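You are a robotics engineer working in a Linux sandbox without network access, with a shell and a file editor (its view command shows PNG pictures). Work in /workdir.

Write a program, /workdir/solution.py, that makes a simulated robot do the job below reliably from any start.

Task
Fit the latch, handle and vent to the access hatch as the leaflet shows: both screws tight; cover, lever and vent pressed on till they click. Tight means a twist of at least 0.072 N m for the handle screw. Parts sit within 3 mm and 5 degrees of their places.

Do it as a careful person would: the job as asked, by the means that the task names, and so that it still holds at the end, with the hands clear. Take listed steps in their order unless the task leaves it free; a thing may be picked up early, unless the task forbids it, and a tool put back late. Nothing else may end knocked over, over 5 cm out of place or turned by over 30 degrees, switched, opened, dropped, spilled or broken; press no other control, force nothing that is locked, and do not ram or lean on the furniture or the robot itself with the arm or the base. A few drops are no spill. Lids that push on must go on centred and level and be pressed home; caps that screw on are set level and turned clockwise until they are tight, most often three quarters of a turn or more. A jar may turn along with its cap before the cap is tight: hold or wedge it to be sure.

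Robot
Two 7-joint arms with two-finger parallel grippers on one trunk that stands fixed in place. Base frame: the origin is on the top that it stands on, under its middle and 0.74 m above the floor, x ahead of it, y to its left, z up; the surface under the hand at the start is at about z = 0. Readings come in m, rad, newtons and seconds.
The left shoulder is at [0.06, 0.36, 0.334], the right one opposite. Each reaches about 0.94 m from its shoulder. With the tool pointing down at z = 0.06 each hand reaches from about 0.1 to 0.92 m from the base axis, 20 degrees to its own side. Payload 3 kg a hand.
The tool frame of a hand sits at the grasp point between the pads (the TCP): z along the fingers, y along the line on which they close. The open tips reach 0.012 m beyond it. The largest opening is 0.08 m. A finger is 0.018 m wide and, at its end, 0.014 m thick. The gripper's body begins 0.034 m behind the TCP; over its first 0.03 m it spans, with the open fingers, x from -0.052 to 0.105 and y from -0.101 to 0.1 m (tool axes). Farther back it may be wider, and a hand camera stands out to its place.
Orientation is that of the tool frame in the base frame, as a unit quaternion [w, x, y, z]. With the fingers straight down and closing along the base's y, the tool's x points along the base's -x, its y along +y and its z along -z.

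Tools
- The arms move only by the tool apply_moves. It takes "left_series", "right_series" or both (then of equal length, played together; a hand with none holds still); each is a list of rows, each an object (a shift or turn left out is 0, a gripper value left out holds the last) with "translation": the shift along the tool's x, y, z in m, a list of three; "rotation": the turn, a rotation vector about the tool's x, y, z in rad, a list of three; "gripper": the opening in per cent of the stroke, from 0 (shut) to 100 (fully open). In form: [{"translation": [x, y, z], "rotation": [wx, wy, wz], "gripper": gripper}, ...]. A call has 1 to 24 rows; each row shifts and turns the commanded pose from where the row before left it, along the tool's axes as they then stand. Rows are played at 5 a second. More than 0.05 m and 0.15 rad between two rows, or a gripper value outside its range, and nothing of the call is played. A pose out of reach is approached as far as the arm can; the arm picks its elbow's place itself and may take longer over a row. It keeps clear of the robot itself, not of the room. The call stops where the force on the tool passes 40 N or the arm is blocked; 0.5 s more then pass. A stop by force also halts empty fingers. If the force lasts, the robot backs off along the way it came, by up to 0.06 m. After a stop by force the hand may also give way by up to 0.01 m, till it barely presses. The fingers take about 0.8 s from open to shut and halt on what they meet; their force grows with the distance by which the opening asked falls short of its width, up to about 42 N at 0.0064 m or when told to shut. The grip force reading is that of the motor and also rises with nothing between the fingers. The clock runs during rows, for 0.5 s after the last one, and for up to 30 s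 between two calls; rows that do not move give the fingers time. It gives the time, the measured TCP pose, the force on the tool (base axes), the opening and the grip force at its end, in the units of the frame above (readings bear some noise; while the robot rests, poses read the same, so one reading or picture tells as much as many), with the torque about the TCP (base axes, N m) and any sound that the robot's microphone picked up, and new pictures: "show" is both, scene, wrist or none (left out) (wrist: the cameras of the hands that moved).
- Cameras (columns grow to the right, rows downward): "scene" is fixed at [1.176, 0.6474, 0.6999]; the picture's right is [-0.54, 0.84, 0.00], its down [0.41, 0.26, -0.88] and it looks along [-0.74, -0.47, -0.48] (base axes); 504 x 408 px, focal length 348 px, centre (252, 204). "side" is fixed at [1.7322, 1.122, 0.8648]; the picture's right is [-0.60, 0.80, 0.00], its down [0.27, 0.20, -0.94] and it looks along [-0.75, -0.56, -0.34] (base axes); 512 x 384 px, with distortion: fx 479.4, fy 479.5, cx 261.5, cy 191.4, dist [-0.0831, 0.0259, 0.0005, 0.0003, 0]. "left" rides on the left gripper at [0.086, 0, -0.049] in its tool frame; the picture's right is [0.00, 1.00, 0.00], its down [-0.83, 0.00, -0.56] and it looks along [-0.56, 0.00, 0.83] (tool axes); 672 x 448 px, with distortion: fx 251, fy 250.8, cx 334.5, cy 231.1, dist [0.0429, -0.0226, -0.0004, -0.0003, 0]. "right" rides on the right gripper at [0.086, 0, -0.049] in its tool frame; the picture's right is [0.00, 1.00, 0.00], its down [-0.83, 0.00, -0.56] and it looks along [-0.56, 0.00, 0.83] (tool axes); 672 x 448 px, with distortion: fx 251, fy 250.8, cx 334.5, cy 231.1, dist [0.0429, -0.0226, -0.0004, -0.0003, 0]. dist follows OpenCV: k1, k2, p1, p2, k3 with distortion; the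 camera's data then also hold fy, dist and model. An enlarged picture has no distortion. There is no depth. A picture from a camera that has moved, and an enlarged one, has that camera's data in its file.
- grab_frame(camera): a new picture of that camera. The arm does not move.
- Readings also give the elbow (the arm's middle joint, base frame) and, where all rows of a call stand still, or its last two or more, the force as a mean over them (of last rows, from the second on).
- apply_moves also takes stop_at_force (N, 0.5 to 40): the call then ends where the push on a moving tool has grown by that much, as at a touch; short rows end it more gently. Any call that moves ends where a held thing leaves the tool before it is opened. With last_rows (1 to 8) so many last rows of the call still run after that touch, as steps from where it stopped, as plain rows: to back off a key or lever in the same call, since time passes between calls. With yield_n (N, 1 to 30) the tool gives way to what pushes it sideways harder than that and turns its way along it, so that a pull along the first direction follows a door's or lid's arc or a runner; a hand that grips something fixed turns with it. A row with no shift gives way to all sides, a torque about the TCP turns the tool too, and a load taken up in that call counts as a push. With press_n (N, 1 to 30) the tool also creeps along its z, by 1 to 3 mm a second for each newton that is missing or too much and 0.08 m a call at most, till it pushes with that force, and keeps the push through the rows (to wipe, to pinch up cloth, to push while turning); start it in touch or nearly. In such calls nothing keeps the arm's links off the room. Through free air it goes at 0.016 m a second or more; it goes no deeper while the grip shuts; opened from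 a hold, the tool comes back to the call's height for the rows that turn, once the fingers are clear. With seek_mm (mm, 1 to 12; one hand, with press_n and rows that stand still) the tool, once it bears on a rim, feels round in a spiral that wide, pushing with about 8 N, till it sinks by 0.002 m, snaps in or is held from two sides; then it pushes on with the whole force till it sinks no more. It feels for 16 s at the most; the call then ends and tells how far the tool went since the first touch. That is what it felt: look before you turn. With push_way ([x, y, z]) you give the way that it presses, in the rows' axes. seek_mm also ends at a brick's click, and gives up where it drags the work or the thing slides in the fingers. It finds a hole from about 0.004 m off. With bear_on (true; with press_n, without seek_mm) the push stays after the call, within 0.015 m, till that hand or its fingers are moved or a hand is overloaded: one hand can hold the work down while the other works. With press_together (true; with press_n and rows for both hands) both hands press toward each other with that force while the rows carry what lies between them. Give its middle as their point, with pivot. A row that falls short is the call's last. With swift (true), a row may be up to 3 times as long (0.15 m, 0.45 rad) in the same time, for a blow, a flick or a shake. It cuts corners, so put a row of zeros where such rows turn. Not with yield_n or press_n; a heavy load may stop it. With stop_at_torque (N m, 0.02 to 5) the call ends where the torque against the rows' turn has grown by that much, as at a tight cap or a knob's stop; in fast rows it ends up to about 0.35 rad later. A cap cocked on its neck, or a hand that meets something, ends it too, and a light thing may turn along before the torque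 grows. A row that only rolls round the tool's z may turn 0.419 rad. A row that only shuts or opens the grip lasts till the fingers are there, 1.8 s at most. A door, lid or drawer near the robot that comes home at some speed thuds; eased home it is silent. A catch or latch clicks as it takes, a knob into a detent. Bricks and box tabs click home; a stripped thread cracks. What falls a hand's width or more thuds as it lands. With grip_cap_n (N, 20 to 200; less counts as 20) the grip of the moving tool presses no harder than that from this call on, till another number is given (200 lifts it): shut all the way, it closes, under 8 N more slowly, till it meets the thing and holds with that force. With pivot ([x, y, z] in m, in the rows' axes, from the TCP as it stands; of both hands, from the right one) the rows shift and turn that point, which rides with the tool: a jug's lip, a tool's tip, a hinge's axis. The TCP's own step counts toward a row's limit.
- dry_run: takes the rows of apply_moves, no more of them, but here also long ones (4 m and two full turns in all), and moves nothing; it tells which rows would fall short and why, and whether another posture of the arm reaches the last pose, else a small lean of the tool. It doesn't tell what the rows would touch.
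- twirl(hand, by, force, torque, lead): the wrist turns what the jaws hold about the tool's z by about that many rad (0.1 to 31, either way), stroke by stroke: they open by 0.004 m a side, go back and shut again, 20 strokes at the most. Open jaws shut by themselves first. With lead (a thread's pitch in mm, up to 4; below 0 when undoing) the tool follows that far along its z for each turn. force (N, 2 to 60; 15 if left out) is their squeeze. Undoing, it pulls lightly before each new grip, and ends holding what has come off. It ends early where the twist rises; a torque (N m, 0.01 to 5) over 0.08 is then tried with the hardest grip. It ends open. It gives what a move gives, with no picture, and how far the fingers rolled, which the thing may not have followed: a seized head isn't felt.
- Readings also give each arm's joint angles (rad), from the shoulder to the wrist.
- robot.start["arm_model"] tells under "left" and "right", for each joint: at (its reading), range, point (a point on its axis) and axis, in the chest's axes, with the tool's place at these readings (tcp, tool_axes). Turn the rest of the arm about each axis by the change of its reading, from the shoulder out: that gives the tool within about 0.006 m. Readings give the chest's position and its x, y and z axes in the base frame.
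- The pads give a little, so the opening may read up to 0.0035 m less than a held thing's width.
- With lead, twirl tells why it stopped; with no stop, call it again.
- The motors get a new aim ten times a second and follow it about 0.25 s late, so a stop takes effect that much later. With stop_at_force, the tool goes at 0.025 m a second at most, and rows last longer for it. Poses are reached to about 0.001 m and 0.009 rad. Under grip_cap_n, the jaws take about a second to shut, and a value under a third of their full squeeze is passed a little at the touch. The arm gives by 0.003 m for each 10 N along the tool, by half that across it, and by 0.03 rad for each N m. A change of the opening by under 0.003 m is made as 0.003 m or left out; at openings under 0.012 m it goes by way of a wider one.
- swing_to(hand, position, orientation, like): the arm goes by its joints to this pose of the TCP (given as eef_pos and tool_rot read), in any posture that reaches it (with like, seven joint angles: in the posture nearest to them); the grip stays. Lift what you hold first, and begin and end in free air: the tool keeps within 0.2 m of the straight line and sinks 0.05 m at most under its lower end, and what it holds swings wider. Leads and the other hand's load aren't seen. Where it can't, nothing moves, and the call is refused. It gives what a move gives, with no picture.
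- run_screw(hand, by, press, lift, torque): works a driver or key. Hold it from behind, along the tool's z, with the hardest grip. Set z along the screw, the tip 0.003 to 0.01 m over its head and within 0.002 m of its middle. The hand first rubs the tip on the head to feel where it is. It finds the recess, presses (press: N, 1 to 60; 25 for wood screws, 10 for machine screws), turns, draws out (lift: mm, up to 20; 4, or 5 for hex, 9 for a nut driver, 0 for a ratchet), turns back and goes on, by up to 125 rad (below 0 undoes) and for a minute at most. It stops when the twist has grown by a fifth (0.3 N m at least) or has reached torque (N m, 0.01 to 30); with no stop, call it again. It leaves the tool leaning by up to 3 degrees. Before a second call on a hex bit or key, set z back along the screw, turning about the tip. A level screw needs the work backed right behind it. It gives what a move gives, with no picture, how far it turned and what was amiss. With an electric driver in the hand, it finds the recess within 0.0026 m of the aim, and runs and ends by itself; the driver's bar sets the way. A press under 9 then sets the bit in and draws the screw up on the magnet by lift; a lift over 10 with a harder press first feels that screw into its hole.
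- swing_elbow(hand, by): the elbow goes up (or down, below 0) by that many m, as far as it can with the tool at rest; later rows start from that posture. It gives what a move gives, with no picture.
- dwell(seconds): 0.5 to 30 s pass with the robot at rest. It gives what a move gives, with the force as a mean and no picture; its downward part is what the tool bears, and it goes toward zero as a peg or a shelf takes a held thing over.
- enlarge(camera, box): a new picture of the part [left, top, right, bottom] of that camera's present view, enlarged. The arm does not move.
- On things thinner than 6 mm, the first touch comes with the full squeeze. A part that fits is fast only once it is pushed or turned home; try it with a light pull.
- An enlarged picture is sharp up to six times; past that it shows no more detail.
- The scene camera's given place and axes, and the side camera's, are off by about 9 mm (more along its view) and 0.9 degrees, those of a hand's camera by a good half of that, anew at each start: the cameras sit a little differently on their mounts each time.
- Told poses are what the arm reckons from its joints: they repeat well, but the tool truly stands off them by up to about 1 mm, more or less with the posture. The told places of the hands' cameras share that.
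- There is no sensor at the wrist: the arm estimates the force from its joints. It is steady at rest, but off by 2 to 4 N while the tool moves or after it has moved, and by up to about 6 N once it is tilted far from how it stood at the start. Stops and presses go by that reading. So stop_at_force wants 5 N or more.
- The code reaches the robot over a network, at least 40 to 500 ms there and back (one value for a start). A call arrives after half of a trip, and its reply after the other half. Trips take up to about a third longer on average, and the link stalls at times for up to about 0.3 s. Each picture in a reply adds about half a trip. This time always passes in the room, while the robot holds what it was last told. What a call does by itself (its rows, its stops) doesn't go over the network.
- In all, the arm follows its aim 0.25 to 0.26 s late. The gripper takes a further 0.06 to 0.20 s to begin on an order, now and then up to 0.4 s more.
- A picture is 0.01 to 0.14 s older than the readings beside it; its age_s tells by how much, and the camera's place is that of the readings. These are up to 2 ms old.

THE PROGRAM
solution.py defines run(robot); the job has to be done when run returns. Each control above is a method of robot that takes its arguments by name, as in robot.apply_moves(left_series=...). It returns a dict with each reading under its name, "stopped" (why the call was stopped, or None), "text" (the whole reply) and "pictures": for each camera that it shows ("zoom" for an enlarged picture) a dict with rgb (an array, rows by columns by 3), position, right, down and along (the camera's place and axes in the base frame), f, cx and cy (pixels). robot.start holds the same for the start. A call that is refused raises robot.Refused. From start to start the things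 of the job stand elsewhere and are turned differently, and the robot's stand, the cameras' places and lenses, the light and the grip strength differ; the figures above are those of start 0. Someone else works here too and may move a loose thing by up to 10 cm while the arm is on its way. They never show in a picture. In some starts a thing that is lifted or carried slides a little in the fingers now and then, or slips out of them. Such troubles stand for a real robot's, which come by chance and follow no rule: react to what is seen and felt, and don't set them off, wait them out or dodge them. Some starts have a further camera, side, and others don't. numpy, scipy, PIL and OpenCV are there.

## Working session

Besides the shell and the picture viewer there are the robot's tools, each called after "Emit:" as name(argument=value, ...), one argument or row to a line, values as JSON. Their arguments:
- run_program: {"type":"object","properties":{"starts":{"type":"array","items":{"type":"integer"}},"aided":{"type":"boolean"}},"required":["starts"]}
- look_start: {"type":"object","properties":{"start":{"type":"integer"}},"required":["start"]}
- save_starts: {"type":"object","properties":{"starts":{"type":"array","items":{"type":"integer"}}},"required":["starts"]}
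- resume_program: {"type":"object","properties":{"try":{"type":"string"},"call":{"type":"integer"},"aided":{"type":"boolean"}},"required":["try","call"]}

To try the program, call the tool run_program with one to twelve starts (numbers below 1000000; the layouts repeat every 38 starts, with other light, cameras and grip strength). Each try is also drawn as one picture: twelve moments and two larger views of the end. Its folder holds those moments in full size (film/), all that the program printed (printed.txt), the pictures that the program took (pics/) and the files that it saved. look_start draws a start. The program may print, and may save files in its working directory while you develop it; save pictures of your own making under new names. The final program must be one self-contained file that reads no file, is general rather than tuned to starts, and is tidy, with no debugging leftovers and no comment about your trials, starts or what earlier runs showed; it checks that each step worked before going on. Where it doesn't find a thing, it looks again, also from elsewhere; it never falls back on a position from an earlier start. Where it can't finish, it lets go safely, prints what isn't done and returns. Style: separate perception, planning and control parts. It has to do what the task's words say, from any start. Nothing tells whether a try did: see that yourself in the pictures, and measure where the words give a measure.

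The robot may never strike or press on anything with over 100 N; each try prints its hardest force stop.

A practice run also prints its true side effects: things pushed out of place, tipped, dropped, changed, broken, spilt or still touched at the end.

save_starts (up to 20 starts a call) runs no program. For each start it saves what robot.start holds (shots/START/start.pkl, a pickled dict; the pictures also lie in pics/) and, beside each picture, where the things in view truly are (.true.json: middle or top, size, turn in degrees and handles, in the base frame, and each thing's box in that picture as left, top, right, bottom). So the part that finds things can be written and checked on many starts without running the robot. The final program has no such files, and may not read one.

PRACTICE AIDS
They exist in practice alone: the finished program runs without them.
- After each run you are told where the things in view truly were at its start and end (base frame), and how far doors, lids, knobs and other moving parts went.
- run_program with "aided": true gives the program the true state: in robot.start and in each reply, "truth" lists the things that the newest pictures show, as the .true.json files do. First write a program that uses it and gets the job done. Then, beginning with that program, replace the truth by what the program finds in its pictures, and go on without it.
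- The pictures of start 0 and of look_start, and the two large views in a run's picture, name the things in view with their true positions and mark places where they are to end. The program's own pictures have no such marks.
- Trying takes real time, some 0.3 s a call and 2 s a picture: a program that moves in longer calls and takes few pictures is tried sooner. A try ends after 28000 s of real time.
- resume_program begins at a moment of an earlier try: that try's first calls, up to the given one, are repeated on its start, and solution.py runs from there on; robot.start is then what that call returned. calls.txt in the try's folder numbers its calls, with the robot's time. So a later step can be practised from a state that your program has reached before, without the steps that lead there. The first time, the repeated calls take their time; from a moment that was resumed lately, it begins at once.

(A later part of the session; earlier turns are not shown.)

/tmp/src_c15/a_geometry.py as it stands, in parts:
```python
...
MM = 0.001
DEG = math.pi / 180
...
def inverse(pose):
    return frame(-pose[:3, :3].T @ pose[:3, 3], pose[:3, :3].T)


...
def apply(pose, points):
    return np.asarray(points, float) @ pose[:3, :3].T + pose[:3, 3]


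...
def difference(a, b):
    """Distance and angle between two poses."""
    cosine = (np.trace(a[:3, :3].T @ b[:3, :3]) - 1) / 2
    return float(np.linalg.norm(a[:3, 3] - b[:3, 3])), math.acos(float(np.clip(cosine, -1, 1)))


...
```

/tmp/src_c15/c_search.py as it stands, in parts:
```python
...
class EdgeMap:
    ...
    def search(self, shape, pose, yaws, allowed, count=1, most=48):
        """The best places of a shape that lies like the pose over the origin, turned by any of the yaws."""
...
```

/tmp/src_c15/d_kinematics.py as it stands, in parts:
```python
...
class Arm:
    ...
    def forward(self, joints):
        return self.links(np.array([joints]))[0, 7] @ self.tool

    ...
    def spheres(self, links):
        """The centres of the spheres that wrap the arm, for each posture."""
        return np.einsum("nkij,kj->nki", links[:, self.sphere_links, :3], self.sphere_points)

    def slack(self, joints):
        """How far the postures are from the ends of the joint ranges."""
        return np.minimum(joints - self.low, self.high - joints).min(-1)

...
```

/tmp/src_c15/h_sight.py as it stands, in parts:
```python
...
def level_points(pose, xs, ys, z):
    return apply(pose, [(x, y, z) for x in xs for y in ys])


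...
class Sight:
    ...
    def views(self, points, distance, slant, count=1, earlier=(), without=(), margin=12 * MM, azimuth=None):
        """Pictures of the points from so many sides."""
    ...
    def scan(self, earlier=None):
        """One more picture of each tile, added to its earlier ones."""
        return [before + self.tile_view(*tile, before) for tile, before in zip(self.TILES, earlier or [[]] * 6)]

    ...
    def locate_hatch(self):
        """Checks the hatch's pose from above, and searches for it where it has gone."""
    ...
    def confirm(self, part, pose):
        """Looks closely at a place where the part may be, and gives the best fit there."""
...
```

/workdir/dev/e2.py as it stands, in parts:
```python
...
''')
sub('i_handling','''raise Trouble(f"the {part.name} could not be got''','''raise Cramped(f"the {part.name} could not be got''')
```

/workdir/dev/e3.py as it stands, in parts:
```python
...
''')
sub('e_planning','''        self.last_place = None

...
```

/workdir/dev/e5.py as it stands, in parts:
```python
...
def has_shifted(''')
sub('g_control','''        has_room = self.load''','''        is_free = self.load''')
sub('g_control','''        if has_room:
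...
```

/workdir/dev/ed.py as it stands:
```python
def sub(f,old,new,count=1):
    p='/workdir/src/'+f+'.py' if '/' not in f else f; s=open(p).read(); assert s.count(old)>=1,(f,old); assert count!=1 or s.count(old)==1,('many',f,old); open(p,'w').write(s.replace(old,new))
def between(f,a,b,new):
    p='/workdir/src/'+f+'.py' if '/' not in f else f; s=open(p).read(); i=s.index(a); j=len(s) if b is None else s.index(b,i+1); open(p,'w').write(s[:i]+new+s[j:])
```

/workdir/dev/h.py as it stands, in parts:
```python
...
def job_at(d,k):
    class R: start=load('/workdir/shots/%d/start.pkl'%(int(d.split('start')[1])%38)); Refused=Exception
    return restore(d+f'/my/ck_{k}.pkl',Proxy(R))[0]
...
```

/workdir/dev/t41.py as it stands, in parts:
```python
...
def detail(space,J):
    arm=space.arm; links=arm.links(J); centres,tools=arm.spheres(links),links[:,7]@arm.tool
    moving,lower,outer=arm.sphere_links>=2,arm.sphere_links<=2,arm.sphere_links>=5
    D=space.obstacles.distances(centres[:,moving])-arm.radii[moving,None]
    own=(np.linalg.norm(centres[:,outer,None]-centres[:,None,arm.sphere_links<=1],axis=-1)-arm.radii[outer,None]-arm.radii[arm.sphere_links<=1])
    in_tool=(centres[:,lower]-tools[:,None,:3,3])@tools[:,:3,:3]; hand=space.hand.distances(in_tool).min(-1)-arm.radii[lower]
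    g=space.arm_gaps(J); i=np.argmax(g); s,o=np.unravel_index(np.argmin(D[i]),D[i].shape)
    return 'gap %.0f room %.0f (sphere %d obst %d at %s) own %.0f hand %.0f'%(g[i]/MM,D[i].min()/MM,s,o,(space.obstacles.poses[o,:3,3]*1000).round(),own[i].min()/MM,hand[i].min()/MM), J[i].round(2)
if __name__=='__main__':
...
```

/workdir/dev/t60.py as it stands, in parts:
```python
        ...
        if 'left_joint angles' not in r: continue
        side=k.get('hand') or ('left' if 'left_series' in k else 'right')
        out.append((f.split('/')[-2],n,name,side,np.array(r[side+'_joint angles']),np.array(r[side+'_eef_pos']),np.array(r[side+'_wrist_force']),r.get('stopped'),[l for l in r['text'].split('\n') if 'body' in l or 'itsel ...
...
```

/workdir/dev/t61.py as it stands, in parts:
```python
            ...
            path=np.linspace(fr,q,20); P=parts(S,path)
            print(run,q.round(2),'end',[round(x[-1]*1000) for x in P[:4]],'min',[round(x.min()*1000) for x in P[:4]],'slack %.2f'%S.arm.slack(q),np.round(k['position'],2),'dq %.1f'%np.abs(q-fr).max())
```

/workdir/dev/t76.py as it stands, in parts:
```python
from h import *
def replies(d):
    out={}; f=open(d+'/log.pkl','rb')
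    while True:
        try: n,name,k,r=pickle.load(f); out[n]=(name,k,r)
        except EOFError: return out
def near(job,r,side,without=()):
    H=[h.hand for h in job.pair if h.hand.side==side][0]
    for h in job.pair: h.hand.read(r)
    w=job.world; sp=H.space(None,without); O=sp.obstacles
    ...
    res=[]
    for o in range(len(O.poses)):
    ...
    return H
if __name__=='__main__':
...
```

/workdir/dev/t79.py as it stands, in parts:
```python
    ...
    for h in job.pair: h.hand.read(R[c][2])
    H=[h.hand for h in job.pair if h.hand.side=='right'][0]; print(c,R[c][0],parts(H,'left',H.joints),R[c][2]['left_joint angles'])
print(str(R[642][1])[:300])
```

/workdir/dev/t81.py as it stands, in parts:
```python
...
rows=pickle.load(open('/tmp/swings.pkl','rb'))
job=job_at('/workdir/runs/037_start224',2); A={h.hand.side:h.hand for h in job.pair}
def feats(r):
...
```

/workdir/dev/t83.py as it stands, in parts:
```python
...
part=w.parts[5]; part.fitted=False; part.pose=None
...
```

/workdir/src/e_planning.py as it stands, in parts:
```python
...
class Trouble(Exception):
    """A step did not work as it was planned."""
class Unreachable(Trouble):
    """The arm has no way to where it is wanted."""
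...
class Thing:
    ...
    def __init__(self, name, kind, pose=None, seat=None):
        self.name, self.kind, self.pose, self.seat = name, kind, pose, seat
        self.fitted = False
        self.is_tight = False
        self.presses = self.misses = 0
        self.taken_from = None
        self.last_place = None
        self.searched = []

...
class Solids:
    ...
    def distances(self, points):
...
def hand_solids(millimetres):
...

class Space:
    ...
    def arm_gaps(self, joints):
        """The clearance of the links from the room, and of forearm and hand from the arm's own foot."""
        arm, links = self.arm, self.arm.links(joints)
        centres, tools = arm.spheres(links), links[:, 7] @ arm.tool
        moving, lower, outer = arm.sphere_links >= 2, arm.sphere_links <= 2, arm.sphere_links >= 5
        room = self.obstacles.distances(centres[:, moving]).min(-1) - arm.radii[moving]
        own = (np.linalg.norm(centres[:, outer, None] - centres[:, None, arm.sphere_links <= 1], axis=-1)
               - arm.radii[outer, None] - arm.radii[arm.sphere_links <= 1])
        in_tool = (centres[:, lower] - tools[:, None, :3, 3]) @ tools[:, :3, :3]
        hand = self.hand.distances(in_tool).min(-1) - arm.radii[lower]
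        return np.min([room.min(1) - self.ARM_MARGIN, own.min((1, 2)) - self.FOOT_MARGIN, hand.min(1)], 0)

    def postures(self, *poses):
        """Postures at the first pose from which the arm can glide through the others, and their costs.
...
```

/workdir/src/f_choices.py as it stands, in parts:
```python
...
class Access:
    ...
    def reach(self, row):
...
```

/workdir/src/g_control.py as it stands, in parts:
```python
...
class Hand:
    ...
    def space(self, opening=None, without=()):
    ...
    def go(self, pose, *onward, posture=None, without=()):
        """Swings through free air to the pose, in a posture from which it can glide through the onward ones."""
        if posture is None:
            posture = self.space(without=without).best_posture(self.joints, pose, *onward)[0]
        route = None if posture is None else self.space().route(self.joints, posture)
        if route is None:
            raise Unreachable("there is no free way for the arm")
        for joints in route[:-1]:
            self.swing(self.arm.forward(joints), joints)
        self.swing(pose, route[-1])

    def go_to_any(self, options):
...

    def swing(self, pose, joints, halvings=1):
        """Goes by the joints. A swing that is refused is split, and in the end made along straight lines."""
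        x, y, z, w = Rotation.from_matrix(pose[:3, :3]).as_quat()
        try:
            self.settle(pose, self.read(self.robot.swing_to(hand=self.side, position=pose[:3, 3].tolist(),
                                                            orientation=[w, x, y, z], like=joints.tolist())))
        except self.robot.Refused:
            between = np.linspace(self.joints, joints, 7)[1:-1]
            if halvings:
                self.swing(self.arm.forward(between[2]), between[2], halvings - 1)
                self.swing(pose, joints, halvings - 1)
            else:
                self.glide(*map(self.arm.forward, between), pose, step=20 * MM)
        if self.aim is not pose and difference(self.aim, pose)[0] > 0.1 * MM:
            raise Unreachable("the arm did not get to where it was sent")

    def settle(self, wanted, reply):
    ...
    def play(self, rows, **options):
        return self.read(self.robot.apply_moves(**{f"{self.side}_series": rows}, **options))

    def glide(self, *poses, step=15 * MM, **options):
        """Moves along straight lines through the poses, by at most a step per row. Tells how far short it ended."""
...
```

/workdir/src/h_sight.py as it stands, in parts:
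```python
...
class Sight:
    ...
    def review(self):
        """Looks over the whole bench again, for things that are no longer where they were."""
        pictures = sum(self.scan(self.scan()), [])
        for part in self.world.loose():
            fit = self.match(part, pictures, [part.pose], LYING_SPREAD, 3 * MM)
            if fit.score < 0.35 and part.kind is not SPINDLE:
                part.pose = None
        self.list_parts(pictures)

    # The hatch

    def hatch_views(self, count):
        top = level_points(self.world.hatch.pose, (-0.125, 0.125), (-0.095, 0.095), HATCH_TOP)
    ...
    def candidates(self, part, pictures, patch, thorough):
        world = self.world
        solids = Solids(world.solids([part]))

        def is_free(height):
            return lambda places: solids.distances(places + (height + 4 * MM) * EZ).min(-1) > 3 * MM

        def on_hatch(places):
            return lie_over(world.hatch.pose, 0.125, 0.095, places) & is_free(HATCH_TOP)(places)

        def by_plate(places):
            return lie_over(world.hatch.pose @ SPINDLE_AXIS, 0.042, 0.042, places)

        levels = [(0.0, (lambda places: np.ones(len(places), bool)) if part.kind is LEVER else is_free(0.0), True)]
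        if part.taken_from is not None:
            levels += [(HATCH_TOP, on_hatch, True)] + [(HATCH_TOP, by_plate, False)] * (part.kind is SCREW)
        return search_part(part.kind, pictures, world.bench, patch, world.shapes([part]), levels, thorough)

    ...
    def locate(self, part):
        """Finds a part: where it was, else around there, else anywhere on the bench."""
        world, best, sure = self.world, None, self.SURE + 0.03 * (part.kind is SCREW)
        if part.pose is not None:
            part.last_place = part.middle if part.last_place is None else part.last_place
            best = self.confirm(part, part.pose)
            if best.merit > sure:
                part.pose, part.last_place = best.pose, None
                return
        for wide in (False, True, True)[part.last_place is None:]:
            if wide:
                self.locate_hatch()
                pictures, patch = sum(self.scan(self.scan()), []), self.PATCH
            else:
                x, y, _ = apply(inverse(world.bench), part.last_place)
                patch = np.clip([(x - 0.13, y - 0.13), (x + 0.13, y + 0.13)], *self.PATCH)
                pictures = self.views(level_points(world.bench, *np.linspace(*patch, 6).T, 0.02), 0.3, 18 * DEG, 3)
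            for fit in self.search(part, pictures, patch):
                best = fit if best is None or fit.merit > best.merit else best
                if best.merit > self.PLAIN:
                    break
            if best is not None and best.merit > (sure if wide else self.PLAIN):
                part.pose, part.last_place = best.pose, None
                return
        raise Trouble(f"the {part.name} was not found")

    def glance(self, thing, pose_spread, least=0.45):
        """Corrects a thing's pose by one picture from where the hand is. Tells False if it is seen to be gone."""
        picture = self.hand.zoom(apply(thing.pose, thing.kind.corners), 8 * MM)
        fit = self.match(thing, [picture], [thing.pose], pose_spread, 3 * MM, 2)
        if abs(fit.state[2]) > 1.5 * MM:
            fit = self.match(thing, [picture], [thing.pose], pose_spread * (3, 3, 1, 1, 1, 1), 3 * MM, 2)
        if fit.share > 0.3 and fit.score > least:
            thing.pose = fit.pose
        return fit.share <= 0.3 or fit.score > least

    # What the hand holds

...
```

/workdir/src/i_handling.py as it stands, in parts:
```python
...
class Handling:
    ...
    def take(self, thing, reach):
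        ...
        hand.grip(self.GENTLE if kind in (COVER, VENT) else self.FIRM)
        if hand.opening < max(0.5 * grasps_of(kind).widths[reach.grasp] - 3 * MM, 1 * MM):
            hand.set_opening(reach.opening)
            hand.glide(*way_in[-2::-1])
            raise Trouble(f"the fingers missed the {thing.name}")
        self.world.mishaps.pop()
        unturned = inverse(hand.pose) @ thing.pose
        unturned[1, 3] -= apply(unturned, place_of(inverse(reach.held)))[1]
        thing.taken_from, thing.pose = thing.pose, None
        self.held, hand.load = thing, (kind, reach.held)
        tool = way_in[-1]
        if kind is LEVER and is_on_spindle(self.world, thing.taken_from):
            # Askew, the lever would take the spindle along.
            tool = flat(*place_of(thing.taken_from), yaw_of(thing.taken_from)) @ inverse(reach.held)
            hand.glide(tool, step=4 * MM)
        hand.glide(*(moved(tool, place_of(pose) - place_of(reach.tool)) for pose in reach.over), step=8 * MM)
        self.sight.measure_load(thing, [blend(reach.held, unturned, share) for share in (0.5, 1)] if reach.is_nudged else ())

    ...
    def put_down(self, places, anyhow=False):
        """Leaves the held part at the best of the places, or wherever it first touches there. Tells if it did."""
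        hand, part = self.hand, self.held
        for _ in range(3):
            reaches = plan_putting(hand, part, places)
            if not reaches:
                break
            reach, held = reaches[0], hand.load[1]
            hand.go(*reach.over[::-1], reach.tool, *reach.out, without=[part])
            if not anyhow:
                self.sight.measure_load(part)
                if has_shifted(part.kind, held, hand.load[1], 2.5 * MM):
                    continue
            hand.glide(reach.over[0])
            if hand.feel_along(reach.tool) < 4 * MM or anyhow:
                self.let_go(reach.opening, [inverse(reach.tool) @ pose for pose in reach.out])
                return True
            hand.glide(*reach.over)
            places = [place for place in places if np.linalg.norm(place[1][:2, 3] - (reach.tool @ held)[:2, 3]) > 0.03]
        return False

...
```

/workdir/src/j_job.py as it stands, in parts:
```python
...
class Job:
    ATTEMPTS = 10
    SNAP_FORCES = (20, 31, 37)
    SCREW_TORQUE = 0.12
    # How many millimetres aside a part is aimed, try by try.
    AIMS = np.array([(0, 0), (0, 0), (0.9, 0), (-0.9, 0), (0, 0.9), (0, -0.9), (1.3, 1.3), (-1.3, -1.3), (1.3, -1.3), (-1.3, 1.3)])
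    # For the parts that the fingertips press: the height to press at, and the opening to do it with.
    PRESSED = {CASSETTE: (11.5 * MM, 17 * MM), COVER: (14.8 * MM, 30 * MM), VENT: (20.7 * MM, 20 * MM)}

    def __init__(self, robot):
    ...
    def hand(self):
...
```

```bash
cd /workdir; awk '/^STEP 9/,/^STEP 10/' runs/037_start216/log.txt | grep -v -E "review|locate_hatch|REFUSED" | cut -c1-150 | head -18; echo; awk '/^STEP 9/,/^STEP 10/' runs/037_start223/log.txt | grep -v -E "review|locate_hatch" | cut -c1-190 | head -44; echo; awk '/^STEP 7/,/^STEP 8/' runs/037_start220/log.txt | grep -E "REPLY|Trouble|glance|inspect" | cut -c1-330; echo; awk '/^STEP 1 /,/^STEP 2/' runs/037_start220/log.txt | cut -c1-150 | head -12; echo; awk '/^STEP 3 /,/^STEP 4/' runs/037_start216/log.txt | cut -c1-150 | head -9
```

```text
STEP 9 fit the lever real 1169
  #457 t798 148 confirm lever s0.67 sh1.00 d [-0.5 1.8 -0.4][-3.1 0.3 -0.2]
  #457 t798 TAKE lever lean 18 open 28  tcp [0.0 -6.7 9.5]
  #459 t806 REPLY  left hand out of reach, approached as far as the arm can: row 6 (row 6: the arm would meet the robot's body; short by 0.003 m and 0
  #460 t806 149 glance lever s0.70 sh0.91 d [-0.4 0.1 -0.4][-0.0 0.0 0.0]
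  #462 t809 REPLY  left hand out of reach, approached as far as the arm can: row 2 (row 2: the arm would meet the robot's body; short by 0.004 m and 0
  #464 t811 REPLY  left hand out of reach, approached as far as the arm can: row 2 (row 2: the arm would meet the robot's body; short by 0.004 m and 0
  #465 t812 REPLY  left hand out of reach, approached as far as the arm can: row 1 (row 1: the arm would meet the robot's body; short by 0.004 m and 0
Trouble while trying to fit the lever: the fingers met something on their way to the lever.
  #475 t830 151 confirm lever s0.67 sh1.00 d [0.2 -0.4 1.1][1.8 0.6 -0.1]
  #475 t830 TAKE lever lean 24 open 28  tcp [0.0 -6.7 10.4]
  #480 t852 REPLY  left hand out of reach, approached as far as the arm can: row 12 (row 12: the arm would meet the robot's body; short by 0.005 m and
  #481 t852 152 glance lever s0.71 sh1.00 d [-0.5 -0.1 -0.4][-0.0 -0.0 0.0]
  #486 t863 REPLY  left hand out of reach, approached as far as the arm can: row 4 (row 4: the arm would meet the robot's body; short by 0.011 m and 0
Trouble while trying to fit the lever: the fingers met something on their way to the lever.
  #487 t864 REPLY  left hand out of reach, approached as far as the arm can: row 1 (row 1: the arm would meet the robot's body; short by 0.007 m and 0
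  #519 t914 REST left None
  #538 t950 CALIB right [0.6 -0.5 -1.2][0.1 0.1 -0.1]

STEP 9 fit the lever real 1043
  #348 t659 136 confirm lever s0.73 sh1.00 d [0.3 -0.1 0.2][0.4 -0.2 -0.1]
  #348 t659 TAKE lever lean 16 open 21  tcp [57.8 -6.8 36.8]
  #352 t675 137 glance lever s0.81 sh1.00 d [0.7 0.4 0.0][0.0 0.0 0.2]
  #354 t684 REPLY  left hand out of reach, approached as far as the arm can: row 20 (row 20: joint 5 at its end (1 is at the shoulder); short by 0.004 m and 0.0 rad) z 77.2 F [-0.2 -0.3 0.6]
  #356 t686 REPLY  left hand out of reach, approached as far as the arm can: row 2 (row 2: joint 5 at its end (1 is at the shoulder); short by 0.004 m and 0.0 rad) z 76.6 F [0.5 0.7 0.0]
Trouble while trying to fit the lever: the fingers met something on their way to the lever.
  #370 t710 139 confirm lever s0.71 sh1.00 d [-1.3 -0.7 -0.5][-0.0 0.0 -0.2]
  #370 t710 TAKE lever lean 23 open 37 nudged tcp [26.4 -8.3 36.8]
  #376 t733 140 glance lever s0.78 sh0.90 d [0.4 0.3 0.7][-0.0 0.0 0.2]
  #381 t745 141 measure_load lever s0.72 sh0.75 d [-0.0 0.3 0.3][-1.7 0.3 0.3]
  #381 t745 142 measure_load lever s0.63 sh0.75 d [-0.3 -0.5 -2.5][1.4 -1.4 -0.7]
  #381 t745 gap 13.6
REFUSED swing_to {'hand': '', 'position': [0.351, 0.192, 0.318], 'orientation': [0.435, 0.86, 0.186, 0.19], 'like': [0.926, -0.78, -0.986, 2.871, -2.305, -0.247, -0.438]} from [0.272, -0.581
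REFUSED swing_to {'hand': '', 'position': [0.289, 0.148, 0.304], 'orientation': [-0.018, -0.611, 0.7, -0.37], 'like': [0.599, -0.681, -0.221, 2.838, -2.5, -0.363, -1.863]} from [0.272, -0.58
REFUSED swing_to {'hand': '', 'position': [0.351, 0.192, 0.318], 'orientation': [0.435, 0.86, 0.186, 0.19], 'like': [0.926, -0.78, -0.986, 2.871, -2.305, -0.247, -0.438]} from [0.387, -0.675
  #384 t760 REPLY  left hand out of reach, approached as far as the arm can: row 18 (row 18: the arm would meet the robot's body; short by 0.005 m and 0.122 rad) z 320.3 F [-1.3 -1.8 -0.2]
Trouble while trying to fit the lever: the arm did not get to where it was sent.
REFUSED swing_to {'hand': '', 'position': [0.534, 0.111, 0.185], 'orientation': [-0.01, 0.979, 0.195, 0.051], 'like': [0.368, 0.155, 0.127, 2.31, -0.174, 0.618, -2.118]} from [0.831, -0.742,
REFUSED swing_to {'hand': '', 'position': [0.537, 0.207, 0.319], 'orientation': [0.116, 0.913, 0.209, 0.331], 'like': [0.599, -0.293, -0.404, 2.618, -1.129, 0.166, -1.456]} from [0.831, -0.7
REFUSED swing_to {'hand': '', 'position': [0.534, 0.111, 0.185], 'orientation': [-0.01, 0.979, 0.195, 0.051], 'like': [0.368, 0.155, 0.127, 2.31, -0.174, 0.618, -2.118]} from [-1.093, -0.368
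  #386 t768 REPLY  left hand out of reach, approached as far as the arm can: row 14 (row 14: joint 5, 6 at its end (1 is at the shoulder); short by 0.005 m and 0.017 rad) z 322.5 F [-2.5 -0.
REFUSED swing_to {'hand': '', 'position': [0.564, 0.095, 0.262], 'orientation': [0.191, 0.828, 0.405, 0.338], 'like': [-0.798, 0.093, 1.247, 2.356, -1.636, 0.338, -0.318]} from [-1.817, -0.4
REFUSED swing_to {'hand': '', 'position': [0.564, 0.095, 0.262], 'orientation': [0.191, 0.828, 0.405, 0.338], 'like': [-0.798, 0.093, 1.247, 2.356, -1.636, 0.338, -0.318]} from [-1.297, -0.1
REFUSED swing_to {'hand': '', 'position': [0.537, 0.107, 0.185], 'orientation': [-0.02, 0.923, 0.382, 0.048], 'like': [0.358, 0.178, 0.147, 2.266, -0.202, 0.68, -1.698]} from [-1.339, -0.667
REFUSED swing_to {'hand': '', 'position': [0.609, 0.077, 0.46], 'orientation': [0.283, 0.751, 0.433, 0.411], 'like': [-0.491, -0.245, 0.869, 2.221, -1.045, 0.167, -0.671]} from [-1.339, -0.6
REFUSED swing_to {'hand': '', 'position': [0.537, 0.107, 0.185], 'orientation': [-0.02, 0.923, 0.382, 0.048], 'like': [0.358, 0.178, 0.147, 2.266, -0.202, 0.68, -1.698]} from [-1.328, -0.794
  #390 t782 REPLY  left hand out of reach, approached as far as the arm can: row 20 (row 20: joint 5, 6 at its end (1 is at the shoulder); short by 0.01 m and 0.035 rad) z 515.8 F [-3.1 -0.5
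REFUSED swing_to {'hand': '', 'position': [0.576, 0.092, 0.311], 'orientation': [0.271, 0.689, 0.601, 0.3], 'like': [-0.65, -0.078, 1.079, 2.343, -1.346, 0.257, -0.018]} from [-1.597, -0.469
REFUSED swing_to {'hand': '', 'position': [0.576, 0.092, 0.311], 'orientation': [0.271, 0.689, 0.601, 0.3], 'like': [-0.65, -0.078, 1.079, 2.343, -1.346, 0.257, -0.018]} from [-1.1, -0.257, 
REFUSED swing_to {'hand': '', 'position': [0.541, 0.105, 0.185], 'orientation': [-0.029, 0.83, 0.555, 0.044], 'like': [0.502, 0.201, 0.007, 2.219, -0.157, 0.739, -1.338]} from [-1.335, -0.78
REFUSED swing_to {'hand': '', 'position': [0.614, 0.073, 0.548], 'orientation': [0.442, 0.588, 0.575, 0.359], 'like': [-0.417, -0.289, 0.759, 2.122, -1.118, 0.132, -0.104]} from [-1.335, -0.
REFUSED swing_to {'hand': '', 'position': [0.541, 0.105, 0.185], 'orientation': [-0.029, 0.83, 0.555, 0.044], 'like': [0.502, 0.201, 0.007, 2.219, -0.157, 0.739, -1.338]} from [-1.293, -0.76
  #394 t798 REPLY  left hand out of reach, approached as far as the arm can: row 19 (row 19: joint 5, 6 at its end (1 is at the shoulder); short by 0.009 m and 0.035 rad) z 574.1 F [-4.5 -1.
REFUSED swing_to {'hand': '', 'position': [0.573, 0.104, 0.325], 'orientation': [0.174, 0.864, 0.285, 0.377], 'like': [0.114, -0.081, 0.266, 2.364, -1.464, 0.187, -0.738]} from [-1.583, -0.4
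REFUSED swing_to {'hand': '', 'position': [0.573, 0.104, 0.325], 'orientation': [0.174, 0.864, 0.285, 0.377], 'like': [0.114, -0.081, 0.266, 2.364, -1.464, 0.187, -0.738]} from [-0.728, -0.2
REFUSED swing_to {'hand': '', 'position': [0.533, 0.116, 0.185], 'orientation': [0.0, 0.999, -0.0, 0.052], 'like': [0.55, 0.139, -0.067, 2.342, -0.073, 0.569, -2.598]} from [-1.274, -0.539, 
REFUSED swing_to {'hand': '', 'position': [0.612, 0.079, 0.465], 'orientation': [0.2, 0.836, 0.216, 0.464], 'like': [-0.362, -0.2, 0.72, 2.211, -1.144, 0.114, -1.129]} from [-1.274, -0.539, 
REFUSED swing_to {'hand': '', 'position': [0.533, 0.116, 0.185], 'orientation': [0.0, 0.999, -0.0, 0.052], 'like': [0.55, 0.139, -0.067, 2.342, -0.073, 0.569, -2.598]} from [-1.274, -0.607, 
  #398 t814 REPLY  left hand out of reach, approached as far as the arm can: row 18 (row 18: joint 5, 6 at its end (1 is at the shoulder); short by 0.005 m and 0.017 rad) z 453.5 F [-2.1 0.0
Trouble while trying to fit the lever: the arm can't reach the place.
REFUSED swing_to {'hand': '', 'position': [0.57, 0.091, 0.295], 'orientation': [0.219, 0.781, 0.459, 0.363], 'like': [-1.082, 0.535, 1.682, 2.364, -1.812, 0.807, -0.258]} from [-1.686, -0.41
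  #407 t837 144 measure_load lever s0.66 sh0.80 d [1.6 -1.2 3.8][1.6 2.4 0.3]
  #407 t837 145 measure_load lever s0.63 sh0.82 d [-0.2 -0.3 -1.2][1.0 -0.7 -0.4]

  #302 t591 102 glance driver s0.94 sh0.91 d [-0.1 -0.4 -0.2][0.0 0.0 0.9]
  #311 t606 107 glance screw s0.83 sh0.89 d [0.0 0.1 -0.0][-0.2 -0.3 0.0]
  #314 t608 110 glance screw s0.89 sh0.67 d [0.2 -0.0 0.0][-0.1 -0.2 0.0]
  #316 t635 REPLY the twist has grown heard: click | turned: 0.0 z 256.6 F [-1.3 1.1 -4.9]
  #326 t646 114 glance screw s0.79 sh0.87 d [0.6 0.1 0.0][0.0 0.2 0.0]
  #329 t648 117 glance screw s0.86 sh0.65 d [-0.1 -0.1 0.0][-0.0 -0.1 0.0]
  #331 t677 REPLY the driver has come to a stand: the screw is home, or wants  turned: 0.0 z 256.8 F [-0.4 -0.4 -3.9]
Trouble while trying to tighten the screws: the second screw did not get tight.
  #353 t714 125 inspect screw s0.86 sh0.78 d [-0.2 0.1 0.4][0.1 0.1 -0.0]
  #353 t714 126 inspect screw s0.59 sh0.83 d [2.7 0.3 -1.0][-13.1 17.0 -0.9]
  #353 t714 127 inspect hole s0.39 sh1.00 d [0.1 0.6 -0.0][0.0 -0.0 0.0]
  #357 t720 129 inspect screw s0.86 sh0.78 d [-0.2 0.0 0.4][-0.0 0.1 -0.0]
  #357 t720 130 inspect screw s0.58 sh0.84 d [2.6 -0.0 -0.9][-14.7 17.0 -1.1]
  #357 t720 131 inspect hole s0.36 sh1.00 d [0.1 0.5 -0.1][-0.0 -0.0 -0.0]
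  #364 t731 133 glance driver s0.95 sh0.91 d [0.3 0.5 0.1][-0.0 0.0 -0.7]
  #373 t746 138 glance screw s0.86 sh0.87 d [-0.2 -0.0 0.0][0.0 -0.0 -0.0]
  #376 t748 141 glance screw s0.85 sh0.67 d [0.1 -0.2 0.0][-0.1 -0.2 0.0]
  #378 t771 REPLY the twist has grown heard: click, click | turned: 0.0 z 257.8 F [0.5 -0.2 -3.7]
  #397 t801 148 inspect screw s0.85 sh0.78 d [-0.3 0.0 -0.1][0.1 -0.8 0.0]
  #397 t801 149 inspect screw s0.54 sh0.82 d [-1.3 2.5 -1.2][-13.6 -7.0 -1.0]
  #397 t801 150 inspect hole s0.56 sh1.00 d [0.3 -0.4 0.1][-0.0 0.0 -0.0]
  #401 t807 152 inspect screw s0.88 sh0.78 d [-0.4 0.0 -0.1][-0.1 -0.3 0.0]
  #401 t807 153 inspect screw s0.64 sh0.80 d [-0.0 -0.6 -1.5][-3.7 7.1 0.0]
  #401 t807 154 inspect hole s0.46 sh1.00 d [0.5 0.3 -0.0][-0.0 0.0 -0.0]

STEP 1 fit the latch real 125
  #47 t96 1 confirm latch s0.89 sh1.00 d [0.0 -0.2 0.1][0.0 0.1 -0.0]
  #47 t96 TAKE latch lean 8 open 28  tcp [0.0 43.7 14.4]
  #49 t99 2 glance latch s0.86 sh1.00 d [0.4 0.2 0.5][-0.0 -0.0 -0.0]
Trouble while trying to fit the latch: the fingers missed the latch.
  #59 t118 3 locate_hatch hatch s0.91 sh0.99 d [-0.1 -0.2 0.0][-0.0 0.0 -0.0]
  #63 t124 4 confirm latch s0.06 sh1.00 d [0.7 0.3 -0.0][0.1 0.1 1.0]
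  #63 t124 5 confirm latch s0.07 sh1.00 d [0.7 1.8 1.4][2.4 3.6 -0.0]
  #74 t143 6 confirm latch s0.89 sh1.00 d [0.5 0.5 0.0][0.1 -0.0 0.0]
  #74 t143 TAKE latch lean 0 open 28  tcp [0.0 43.0 14.5]
  #77 t149 7 glance latch s0.91 sh1.00 d [-0.5 0.3 0.0][0.0 0.0 -0.0]
  #82 t160 8 measure_load latch s0.90 sh0.93 d [-0.5 0.3 -0.7][0.1 0.2 -0.2]

STEP 3 fit the cassette real 285
  #115 t202 25 confirm cassette s0.86 sh1.00 d [-0.2 0.4 -0.0][0.0 -0.1 -0.6]
  #115 t202 TAKE cassette lean 0 open 32  tcp [-0.0 0.0 17.2]
  #117 t210 26 glance cassette s0.93 sh1.00 d [0.2 0.3 -0.3][-0.0 0.0 0.2]
Trouble while trying to fit the cassette: the fingers missed the cassette.
  #127 t228 27 locate_hatch hatch s0.92 sh0.99 d [0.2 0.2 0.0][0.0 0.0 0.0]
  #131 t235 28 confirm cassette s0.06 sh1.00 d [-2.8 3.1 -0.0][0.0 0.0 0.9]
  #131 t235 29 confirm cassette s0.09 sh1.00 d [-4.0 3.2 3.7][5.1 3.9 -0.0]
  #143 t252 30 confirm cassette s0.85 sh1.00 d [-0.3 -0.1 -0.0][-0.0 -0.0 1.1]
```

```bash
cd /workdir/dev; cat > t84.py <<'E'
from t76 import *
import re,glob
job=job_at('/workdir/runs/037_start224',2); A={h.hand.side:h.hand for h in job.pair}; arm=A['left'].arm
print('range',arm.low.round(2),arm.high.round(2))
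def geo(J,gap):
    links=arm.links(J[None]); T=(links[:,7]@arm.tool)[0]; c=arm.spheres(links)[0]; outer=arm.sphere_links>=5; foot=arm.sphere_links<=1; lower=arm.sphere_links<=2
    own=(np.linalg.norm(c[outer,None]-c[None,foot],axis=-1)-arm.radii[outer,None]-arm.radii[foot])
    D=hand_solids(round(gap/MM)).distances((c[lower]-T[:3,3])@T[:3,:3])-arm.radii[lower,None]
    return own.min()/MM,np.unravel_index(own.argmin(),own.shape),D.min()/MM,np.unravel_index(D.argmin(),D.shape),T
allr=[]
for d in sorted(glob.glob('/workdir/runs/03[2-7]_*')):
    if not os.path.exists(d+'/log.pkl'): continue
    for c,(nm,k,r) in replies(d).items():
        if 'left_joint angles' not in r or nm=='swing_to' and k['hand']!='left' or nm=='apply_moves' and 'left_series' not in k: continue
        J=np.array(r['left_joint angles']); m=re.search(r'left hand out of reach.*?\(row \d+: ([^;]*);',r['text'])
        allr.append((d[-3:],c,nm,J,r['left_finger_gap'],m and m.group(1)))
JJ=np.array([r[3] for r in allr]); print('least slack low',(JJ-arm.low).min(0).round(3),'high',(arm.high-JJ).min(0).round(3))
for d,c,nm,J,gap,why in allr:
    if why:
        o,oi,hh,hi,T=geo(J,gap); print(d,c,why[:34],'own %.0f'%o,tuple(map(int,oi)),'hand %.0f'%hh,tuple(map(int,hi)),'slack %.2f'%arm.slack(J),(T[:3,3]/MM).round())
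ok=[(geo(J,gap),d,c) for d,c,nm,J,gap,why in allr if not why and nm=='apply_moves' and J[3]>2.6]
print('ok glides'); 
for g,d,c in sorted(ok,key=lambda x:x[0][2])[:60:4]: print(d,c,'own %.0f hand %.0f'%(g[0],g[2]),tuple(map(int,g[3])),(g[4][:3,3]/MM).round())
E
python3 t84.py
```

```text
range [-2.86 -1.73 -2.86  0.1  -2.86 -0.58 -3.65] [2.86 1.73 2.86 3.04 2.86 3.12 2.08]
least slack low [ 0.426 -0.     0.069  0.275 -0.016 -0.002  0.032] high [ 0.087  0.278 -0.016  0.007 -0.016  0.391 -0.014]
t78 199 the arm would meet the robot's bod own 12 (3, 4) hand 20 (4, 14) slack 0.04 [240. 283. 121.]
t78 347 the arm would meet the robot's bod own 15 (3, 4) hand 23 (4, 14) slack 0.13 [220. 261. 102.]
t83 497 the arm is stretched own 300 (0, 3) hand 384 (7, 13) slack 0.40 [775. 157. 296.]
t83 500 the arm is stretched own 299 (0, 3) hand 382 (7, 13) slack 0.38 [774. 157. 295.]
t83 502 the arm is stretched own 299 (0, 3) hand 381 (7, 13) slack 0.37 [774. 158. 294.]
t83 504 the arm is stretched own 294 (0, 3) hand 374 (7, 13) slack 0.28 [773. 164. 254.]
t80 199 the arm would meet the robot's bod own 12 (3, 4) hand 121 (0, 12) slack 0.18 [323. 174.  60.]
127 352 joint 5, 7 at its end (1 is at the own 115 (9, 3) hand 118 (0, 12) slack -0.00 [336. 172. 182.]
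135 76 the arm would meet the robot's bod own 11 (10, 4) hand 16 (4, 14) slack 0.10 [229. 243. 123.]
135 89 the arm would meet the robot's bod own 6 (5, 4) hand 21 (0, 12) slack 0.05 [242. 213. 112.]
135 99 the arm would meet the robot's bod own 9 (10, 4) hand 5 (0, 13) slack 0.15 [187. 226. 122.]
135 100 the arm would meet the robot's bod own 9 (10, 4) hand 5 (0, 13) slack 0.15 [187. 226. 122.]
135 105 the arm would meet the robot's bod own 14 (9, 4) hand 23 (4, 14) slack 0.11 [218. 223. 112.]
135 148 the arm would meet the robot's bod own 11 (5, 4) hand 18 (0, 12) slack 0.06 [237. 214. 112.]
135 158 the arm would meet the robot's bod own 9 (10, 4) hand 3 (0, 13) slack 0.14 [185. 228. 123.]
135 159 the arm would meet the robot's bod own 9 (10, 4) hand 3 (0, 13) slack 0.14 [185. 228. 123.]
135 164 the arm would meet the robot's bod own 13 (9, 4) hand 21 (4, 12) slack 0.10 [217. 220. 112.]
135 207 the arm would meet the robot's bod own 13 (9, 4) hand 20 (0, 12) slack 0.07 [241. 214. 113.]
135 217 the arm would meet the robot's bod own 9 (10, 4) hand 5 (0, 13) slack 0.15 [187. 226. 123.]
135 218 the arm would meet the robot's bod own 9 (10, 4) hand 5 (0, 13) slack 0.15 [187. 226. 124.]
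135 223 the arm would meet the robot's bod own 14 (9, 4) hand 22 (4, 12) slack 0.11 [218. 222. 112.]
135 268 the arm would meet the robot's bod own 16 (9, 4) hand 14 (0, 12) slack 0.13 [227. 185. 143.]
135 269 the arm would meet the robot's bod own 16 (9, 4) hand 14 (0, 12) slack 0.13 [227. 185. 143.]
135 270 the arm would meet the robot's bod own 16 (9, 4) hand 14 (0, 12) slack 0.13 [227. 185. 143.]
138 214 the arm can't take that pose from  own 65 (3, 4) hand 161 (4, 12) slack 0.40 [437. 136. 172.]
138 217 joint 6, 7 at its end (1 is at the own 285 (0, 4) hand 360 (7, 14) slack 0.00 [708. 101. 148.]
172 548 the arm would meet the robot's bod own 51 (10, 4) hand 13 (1, 8) slack -0.01 [198. 307.  87.]
172 554 the arm would meet the robot's bod own 70 (10, 0) hand 14 (1, 9) slack 0.19 [199. 308.  47.]
172 555 the arm would meet the robot's bod own 70 (10, 0) hand 14 (1, 9) slack 0.18 [199. 308.  48.]
172 570 the arm would meet the robot's bod own 71 (10, 4) hand 12 (1, 8) slack -0.01 [215. 310. 102.]
216 459 the arm would meet the robot's bod own 43 (9, 4) hand 13 (1, 9) slack 0.11 [234. 255.  89.]
216 462 the arm would meet the robot's bod own 44 (9, 4) hand 12 (1, 9) slack 0.11 [234. 256.  87.]
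216 464 the arm would meet the robot's bod own 44 (9, 4) hand 12 (1, 9) slack 0.11 [234. 256.  87.]
216 465 the arm would meet the robot's bod own 44 (9, 4) hand 12 (1, 9) slack 0.11 [234. 256.  87.]
216 480 the arm would meet the robot's bod own 65 (3, 4) hand 14 (1, 8) slack 0.07 [236. 258.  92.]
216 486 the arm would meet the robot's bod own 78 (6, 0) hand 15 (1, 9) slack 0.19 [236. 257.  67.]
216 487 the arm would meet the robot's bod own 78 (6, 0) hand 14 (1, 9) slack 0.19 [235. 257.  68.]
216 569 the arm would meet the robot's bod own 18 (10, 4) hand 5 (4, 12) slack 0.10 [217. 231. 120.]
217 421 the arm would meet the robot's bod own 59 (10, 4) hand 4 (0, 9) slack 0.07 [236. 279. 120.]
217 430 the arm would meet the robot's bod own 27 (9, 3) hand 18 (1, 13) slack 0.20 [232. 264.  90.]
223 354 joint 5 at its end (1 is at the sh own 19 (9, 4) hand 47 (0, 14) slack -0.02 [205. 182.  78.]
223 356 joint 5 at its end (1 is at the sh own 19 (9, 4) hand 46 (0, 14) slack -0.02 [204. 182.  77.]
223 384 the arm would meet the robot's bod own -3 (3, 4) hand 72 (4, 12) slack 0.11 [348. 189. 321.]
223 386 joint 5, 6 at its end (1 is at the own 272 (0, 3) hand 311 (3, 12) slack -0.01 [613. 125. 323.]
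223 390 joint 5, 6 at its end (1 is at the own 283 (0, 3) hand 341 (7, 14) slack 0.00 [651. 118. 516.]
223 394 joint 5, 6 at its end (1 is at the own 286 (0, 3) hand 347 (7, 14) slack -0.01 [660. 136. 574.]
223 398 joint 5, 6 at its end (1 is at the own 280 (0, 3) hand 337 (7, 14) slack 0.00 [640. 109. 454.]
ok glides
174 86 own 21 hand 1 (3, 12) [260. 262. 141.]
t86 91 own 26 hand 7 (4, 12) [262. 263. 139.]
135 215 own 9 hand 10 (0, 13) [183. 224. 124.]
217 468 own 57 hand 10 (2, 9) [234. 275.  14.]
216 463 own 43 hand 12 (1, 9) [234. 256.  90.]
172 550 own 51 hand 13 (1, 8) [197. 307.  87.]
216 575 own 49 hand 15 (1, 9) [237. 256.  89.]
174 85 own 11 hand 15 (1, 12) [260. 262.  71.]
172 553 own 70 hand 16 (2, 8) [198. 306.  31.]
t78 209 own 27 hand 17 (1, 12) [261. 262.  70.]
139 89 own 31 hand 18 (4, 12) [262. 214. 142.]
137 218 own 25 hand 18 (4, 12) [261. 213. 142.]
223 83 own 30 hand 18 (4, 12) [261. 214. 141.]
224 84 own 29 hand 19 (4, 12) [262. 215. 141.]
218 90 own 26 hand 19 (4, 12) [261. 213. 142.]
```

```bash
cd /workdir/dev; cat > e1.py <<'E'
from ed import *
sub('g_control','''        route = None if posture is None else self.space().route(self.joints, posture)
        if route is None:
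            raise Unreachable("there is no free way for the arm")
        for joints in route[:-1]:
            self.swing(self.arm.forward(joints), joints)
        self.swing(pose, route[-1])
''','''        for _ in range(3):
            route = None if posture is None else self.space().route(self.joints, posture)
            if route is None or all(map(self.swing, route[:-1])) and self.swing(route[-1], pose):
                break
        if not self.is_at(pose):
            raise Unreachable("there is no free way for the arm")

    def is_at(self, pose):
        return max(difference(self.aim, pose)) < 1e-4
''')
sub('g_control','''    def swing(self, pose, joints, halvings=1):
        """Goes by the joints. A swing that is refused is split, and in the end made along straight lines."""
        x, y, z, w''','''    def swing(self, joints, pose=None):
        """Goes by the joints and tells whether the arm kept to them.

        A swing that is refused is made in halves, or along a straight line once it is short.
        """
        pose = self.arm.forward(joints) if pose is None else pose
        x, y, z, w''')
sub('g_control','''            between = np.linspace(self.joints, joints, 7)[1:-1]
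            if halvings:
                self.swing(self.arm.forward(between[2]), between[2], halvings - 1)
                self.swing(pose, joints, halvings - 1)
            else:
                self.glide(*map(self.arm.forward, between), pose, step=20 * MM)
        if self.aim is not pose and difference(self.aim, pose)[0] > 0.1 * MM:
            raise Unreachable("the arm did not get to where it was sent")
''','''            if np.abs(joints - self.joints).max() > 0.45:
                return self.swing((self.joints + joints) / 2) and self.swing(joints, pose)
            self.glide(self.arm.forward((self.joints + joints) / 2), pose)
        if not self.is_at(pose):
            raise Unreachable("the arm did not get to where it was sent")
        return np.abs(joints - self.joints).max() < 0.4
''')
sub('e_planning','''        hand = self.hand.distances(in_tool).min(-1) - arm.radii[lower]
''','''        hand = self.hand.distances(in_tool)
        hand[:, arm.sphere_links[lower] == 0, :10] -= self.FOOT_MARGIN - 3 * MM
        hand = hand.min(-1) - arm.radii[lower]
''')
sub('e_planning','''        self.presses = self.misses = 0
''','''        self.presses = self.misses = self.sightings = 0
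''')
sub('i_handling','''        thing.taken_from, thing.pose = thing.pose, None
''','''        thing.taken_from, thing.pose, thing.sightings = thing.pose, None, 0
''')
sub('h_sight','''            levels += [(HATCH_TOP, on_hatch, True)] + [(HATCH_TOP, by_plate, False)] * (part.kind is SCREW)
''','''            levels.append((HATCH_TOP, on_hatch, True))
            levels += [(HATCH_TOP, on_hatch, False), (HATCH_TOP, by_plate, False)] * (part.kind is SCREW)
''')
sub('h_sight','''        part.pose = None
        return max(fits, key=lambda fit: fit.merit)
''','''        part.pose = None
        for fit in fits if kind is SCREW else ():
            # Half hidden, a screw would fit the edge of almost anything.
            fit.merit *= min(1.0, 0.2 + fit.share)
        return max(fits, key=lambda fit: fit.merit)
''')
sub('h_sight','''        """Finds a part: where it was, else around there, else anywhere on the bench."""
        world, best, sure = self.world, None, self.SURE + 0.03 * (part.kind is SCREW)
        if part.pose is not None:
            part.last_place = part.middle if part.last_place is None else part.last_place
            best = self.confirm(part, part.pose)
            if best.merit > sure:
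                part.pose, part.last_place = best.pose, None
                return
        for wide in (False, True, True)[part.last_place is None:]:
            if wide:
                self.locate_hatch()
                pictures, patch = sum(self.scan(self.scan()), []), self.PATCH
            else:
                x, y, _ = apply(inverse(world.bench), part.last_place)
                patch = np.clip([(x - 0.13, y - 0.13), (x + 0.13, y + 0.13)], *self.PATCH)
                pictures = self.views(level_points(world.bench, *np.linspace(*patch, 6).T, 0.02), 0.3, 18 * DEG, 3)
            for fit in self.search(part, pictures, patch):
                best = fit if best is None or fit.merit > best.merit else best
                if best.merit > self.PLAIN:
                    break
            if best is not None and best.merit > (sure if wide else self.PLAIN):
                part.pose, part.last_place = best.pose, None
                return
        raise Trouble(f"the {part.name} was not found")
''','''        """Finds a part: where it was, else around there, else anywhere on the bench.

        A screw that has been seen again and again without being got hold of may be a mere mark.
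        """
        sure, best = self.SURE + 0.03 * (part.kind is SCREW), None
        part.sightings += 1
        if part.pose is not None:
            part.last_place = part.middle if part.last_place is None else part.last_place
            best = self.confirm(part, part.pose)
        if best is None or best.merit < (self.PLAIN if part.kind is SCREW and part.sightings > 2 else sure):
            for pictures, patch in self.ever_wider(part.last_place, best and best.pictures):
                for fit in self.search(part, pictures, patch):
                    best = fit if best is None or fit.merit > best.merit else best
                    if best.merit > self.PLAIN:
                        break
                if best is not None and best.merit > (sure if patch is self.PATCH else self.PLAIN):
                    break
            else:
                raise Trouble(f"the {part.name} was not found")
        part.pose, part.last_place = best.pose, None

    def ever_wider(self, place, close_ups):
        """Pictures and the patches that they show: around the place if there is one, then of the whole bench."""
        def around(reach):
            middle = apply(inverse(self.world.bench), place)[:2]
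            return np.clip([middle - reach, middle + reach], *self.PATCH)

        if close_ups:
            yield close_ups, around(0.05)
        if place is not None:
            points = level_points(self.world.bench, *np.linspace(*around(0.13), 6).T, 0.02)
            yield self.views(points, 0.3, 18 * DEG, 3), around(0.13)
        for _ in range(2):
            self.locate_hatch()
            yield sum(self.scan(self.scan()), []), self.PATCH
''')
sub('j_job','ATTEMPTS = 10','ATTEMPTS = 14')
E
python3 e1.py; grep -n "\.swing(" ../src/*.py; grep -n -A8 "^def difference" ../src/a_geometry.py; python3 t83.py | grep -v "^   "; export OMP_NUM_THREADS=1; (python3 t25.py 3 15 20 22 25 26 27 28 30 9 > o1 2>&1 &); timeout 560 python3 t25.py 21 32 33 34 35 36 37 31 13 5 7 > o2 2>&1; cat o1 o2 | cut -c1-260
```

```text
../src/g_control.py:43:            if route is None or all(map(self.swing, route[:-1])) and self.swing(route[-1], pose):
../src/g_control.py:71:                return self.swing((self.joints + joints) / 2) and self.swing(joints, pose)
112:def difference(a, b):
113-    """Distance and angle between two poses."""
114-    cosine = (np.trace(a[:3, :3].T @ b[:3, :3]) - 1) / 2
115-    return float(np.linalg.norm(a[:3, 3] - b[:3, 3])), math.acos(float(np.clip(cosine, -1, 1)))
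116-
117-
118-def blend(a, b, share):
119-    step = vector_of(a[:3, :3].T @ b[:3, :3]) * share
120-    return frame(a[:3, 3] + (b[:3, 3] - a[:3, 3]) * share, a[:3, :3] @ rotation_of(step))
close 0.5s [(np.float64(0.61), np.float64(0.72), [54.0, 47.0, 59.0]), (np.float64(0.6), np.float64(0.72), [54.0, 46.0, 60.0]), (np.float64(0.57), np.float64(0.69), [54.0, 46.0, 58.0])]
narrow 1.8s [(np.float64(0.53), np.float64(0.65), [54.0, 47.0, 57.0]), (np.float64(0.38), np.float64(0.5), [56.0, 45.0, 63.0]), (np.float64(0.37), np.float64(0.49), [53.0, 45.0, 60.0])]
wide 7.8s [(np.float64(0.49), np.float64(0.61), [55.0, 46.0, 59.0]), (np.float64(0.32), np.float64(0.44), [55.0, 49.0, 60.0]), (np.float64(0.31), np.float64(0.44), [263.0, -119.0, 4.0])]
narrow2 1.9s [(np.float64(0.57), np.float64(0.69), [55.0, 46.0, 58.0]), (np.float64(0.55), np.float64(0.68), [55.0, 46.0, 59.0]), (np.float64(0.45), np.float64(0.57), [53.0, 42.0, 64.0])]
3 park latch [520, 15] HATCH [ 45. 120.] 15 spi:45/45 c11 way:first screw HATCH [  0. -30.] 0 (fir:1/1) fir:46/38 way:second screw [no way 1] FAIL second screw **LIFT (sec:14/14) sec:46/38 (lev:37/52) <30/60> lev:0/0 96s
15 park latch [520, 45] HATCH [-30.  90.] 30 spi:22/22 c5 ros:44/45 way:first screw [no way 8] FAIL first screw **LIFT way:first screw [no way 8] FAIL first screw **SWAP right way:first screw [no way 0] FAIL first screw **LIFT (fir:22/22) fir:46/38 c5 **SWAP l
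20 park latch [520, 75] park first screw [535, 225] HATCH [ 0. 90.] 0 spi:23/22 c6 ros:31/30 (fir:0/0) fir:46/38 (sec:0/0) sec:46/38 way:lever [no way 10] FAIL lever **LIFT way:lever [no way 10] FAIL lever **SWAP right way:lever [no way 0] FAIL lever **LIFT wa
22 spi:23/23 c7 way:first screw [no way 0] FAIL first screw **LIFT way:first screw [no way 0] FAIL first screw **SWAP right way:first screw [no way 0] FAIL first screw **LIFT way:first screw [no way 0] FAIL first screw 43s
25 spi:23/23 c5 (fir:29/29) fir:46/38 (sec:29/29) sec:46/38 (lev:22/7) <30/60> lev:0/0 49s
26 spi:22/23 c5 (fir:14/14) fir:46/38 way:second screw HATCH [45. -0.] 0 (sec:37/37) sec:46/38 <10/60> lev:0/0 43s
27 spi:22/23 c5 (fir:0/0) fir:46/38 way:second screw [no way 8] FAIL second screw **LIFT (sec:7/7) sec:46/38 lev:2/7 77s
28 spi:22/23 c5 (fir:1/1) fir:46/38 way:second screw HATCH [45.  0.] 0 (sec:22/22) sec:46/38 <14/60> lev:0/0 47s
21 spi:45/45 c11 (fir:1/1) fir:46/38 (sec:1/1) sec:46/38 (lev:15/15) <45/45> lev:0/0 61s
32 spi:22/23 c5 ros:23/23 (fir:22/22) fir:46/38 (sec:1/1) sec:46/38 (lev:10/7) <45/45> lev:0/0 51s
33 spi:23/23 c5 (fir:0/0) fir:46/38 (sec:31/31) sec:46/37 (lev:24/22) <45/45> lev:0/0 46s
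34 spi:22/23 c5 (fir:1/1) fir:46/38 (sec:1/1) sec:46/38 (lev:22/23) <45/45> lev:0/0 44s
35 spi:23/23 c5 ros:30/30 (fir:8/7) fir:46/38 (sec:22/22) sec:46/38 (lev:8/7) <45/45> lev:0/0 49s
36 spi:15/15 c5 (fir:7/7) fir:46/38 way:second screw HATCH [30. -0.] 0 (sec:16/16) sec:46/38 lev:7/8 ven:22/22 35s
37 spi:22/23 c7 way:cassette park lever [235, 210] HATCH [-30.   0.] 0 (cas:38/38) (fir:38/38) fir:46/38 (sec:23/23) sec:46/38 <45/45> lev:0/0 104s
31 spi:22/23 c5 (fir:1/1) fir:46/38 (sec:2/2) sec:46/38 way:lever [no way 0] FAIL lever **LIFT (lev:7/8) <30/60> lev:0/0 54s
13 spi:15/15 c5 way:first screw HATCH [30. -0.] 0 (fir:22/22) fir:46/37 (sec:31/31) sec:46/37 <28/60> lev:0/0 38s
5 (fir:1/1) fir:46/37 way:second screw [no way 0] FAIL second screw **LIFT way:second screw HATCH [30.  0.] 0 (sec:8/8) sec:46/38 (lev:10/8) <45/45> lev:0/0 60s
```

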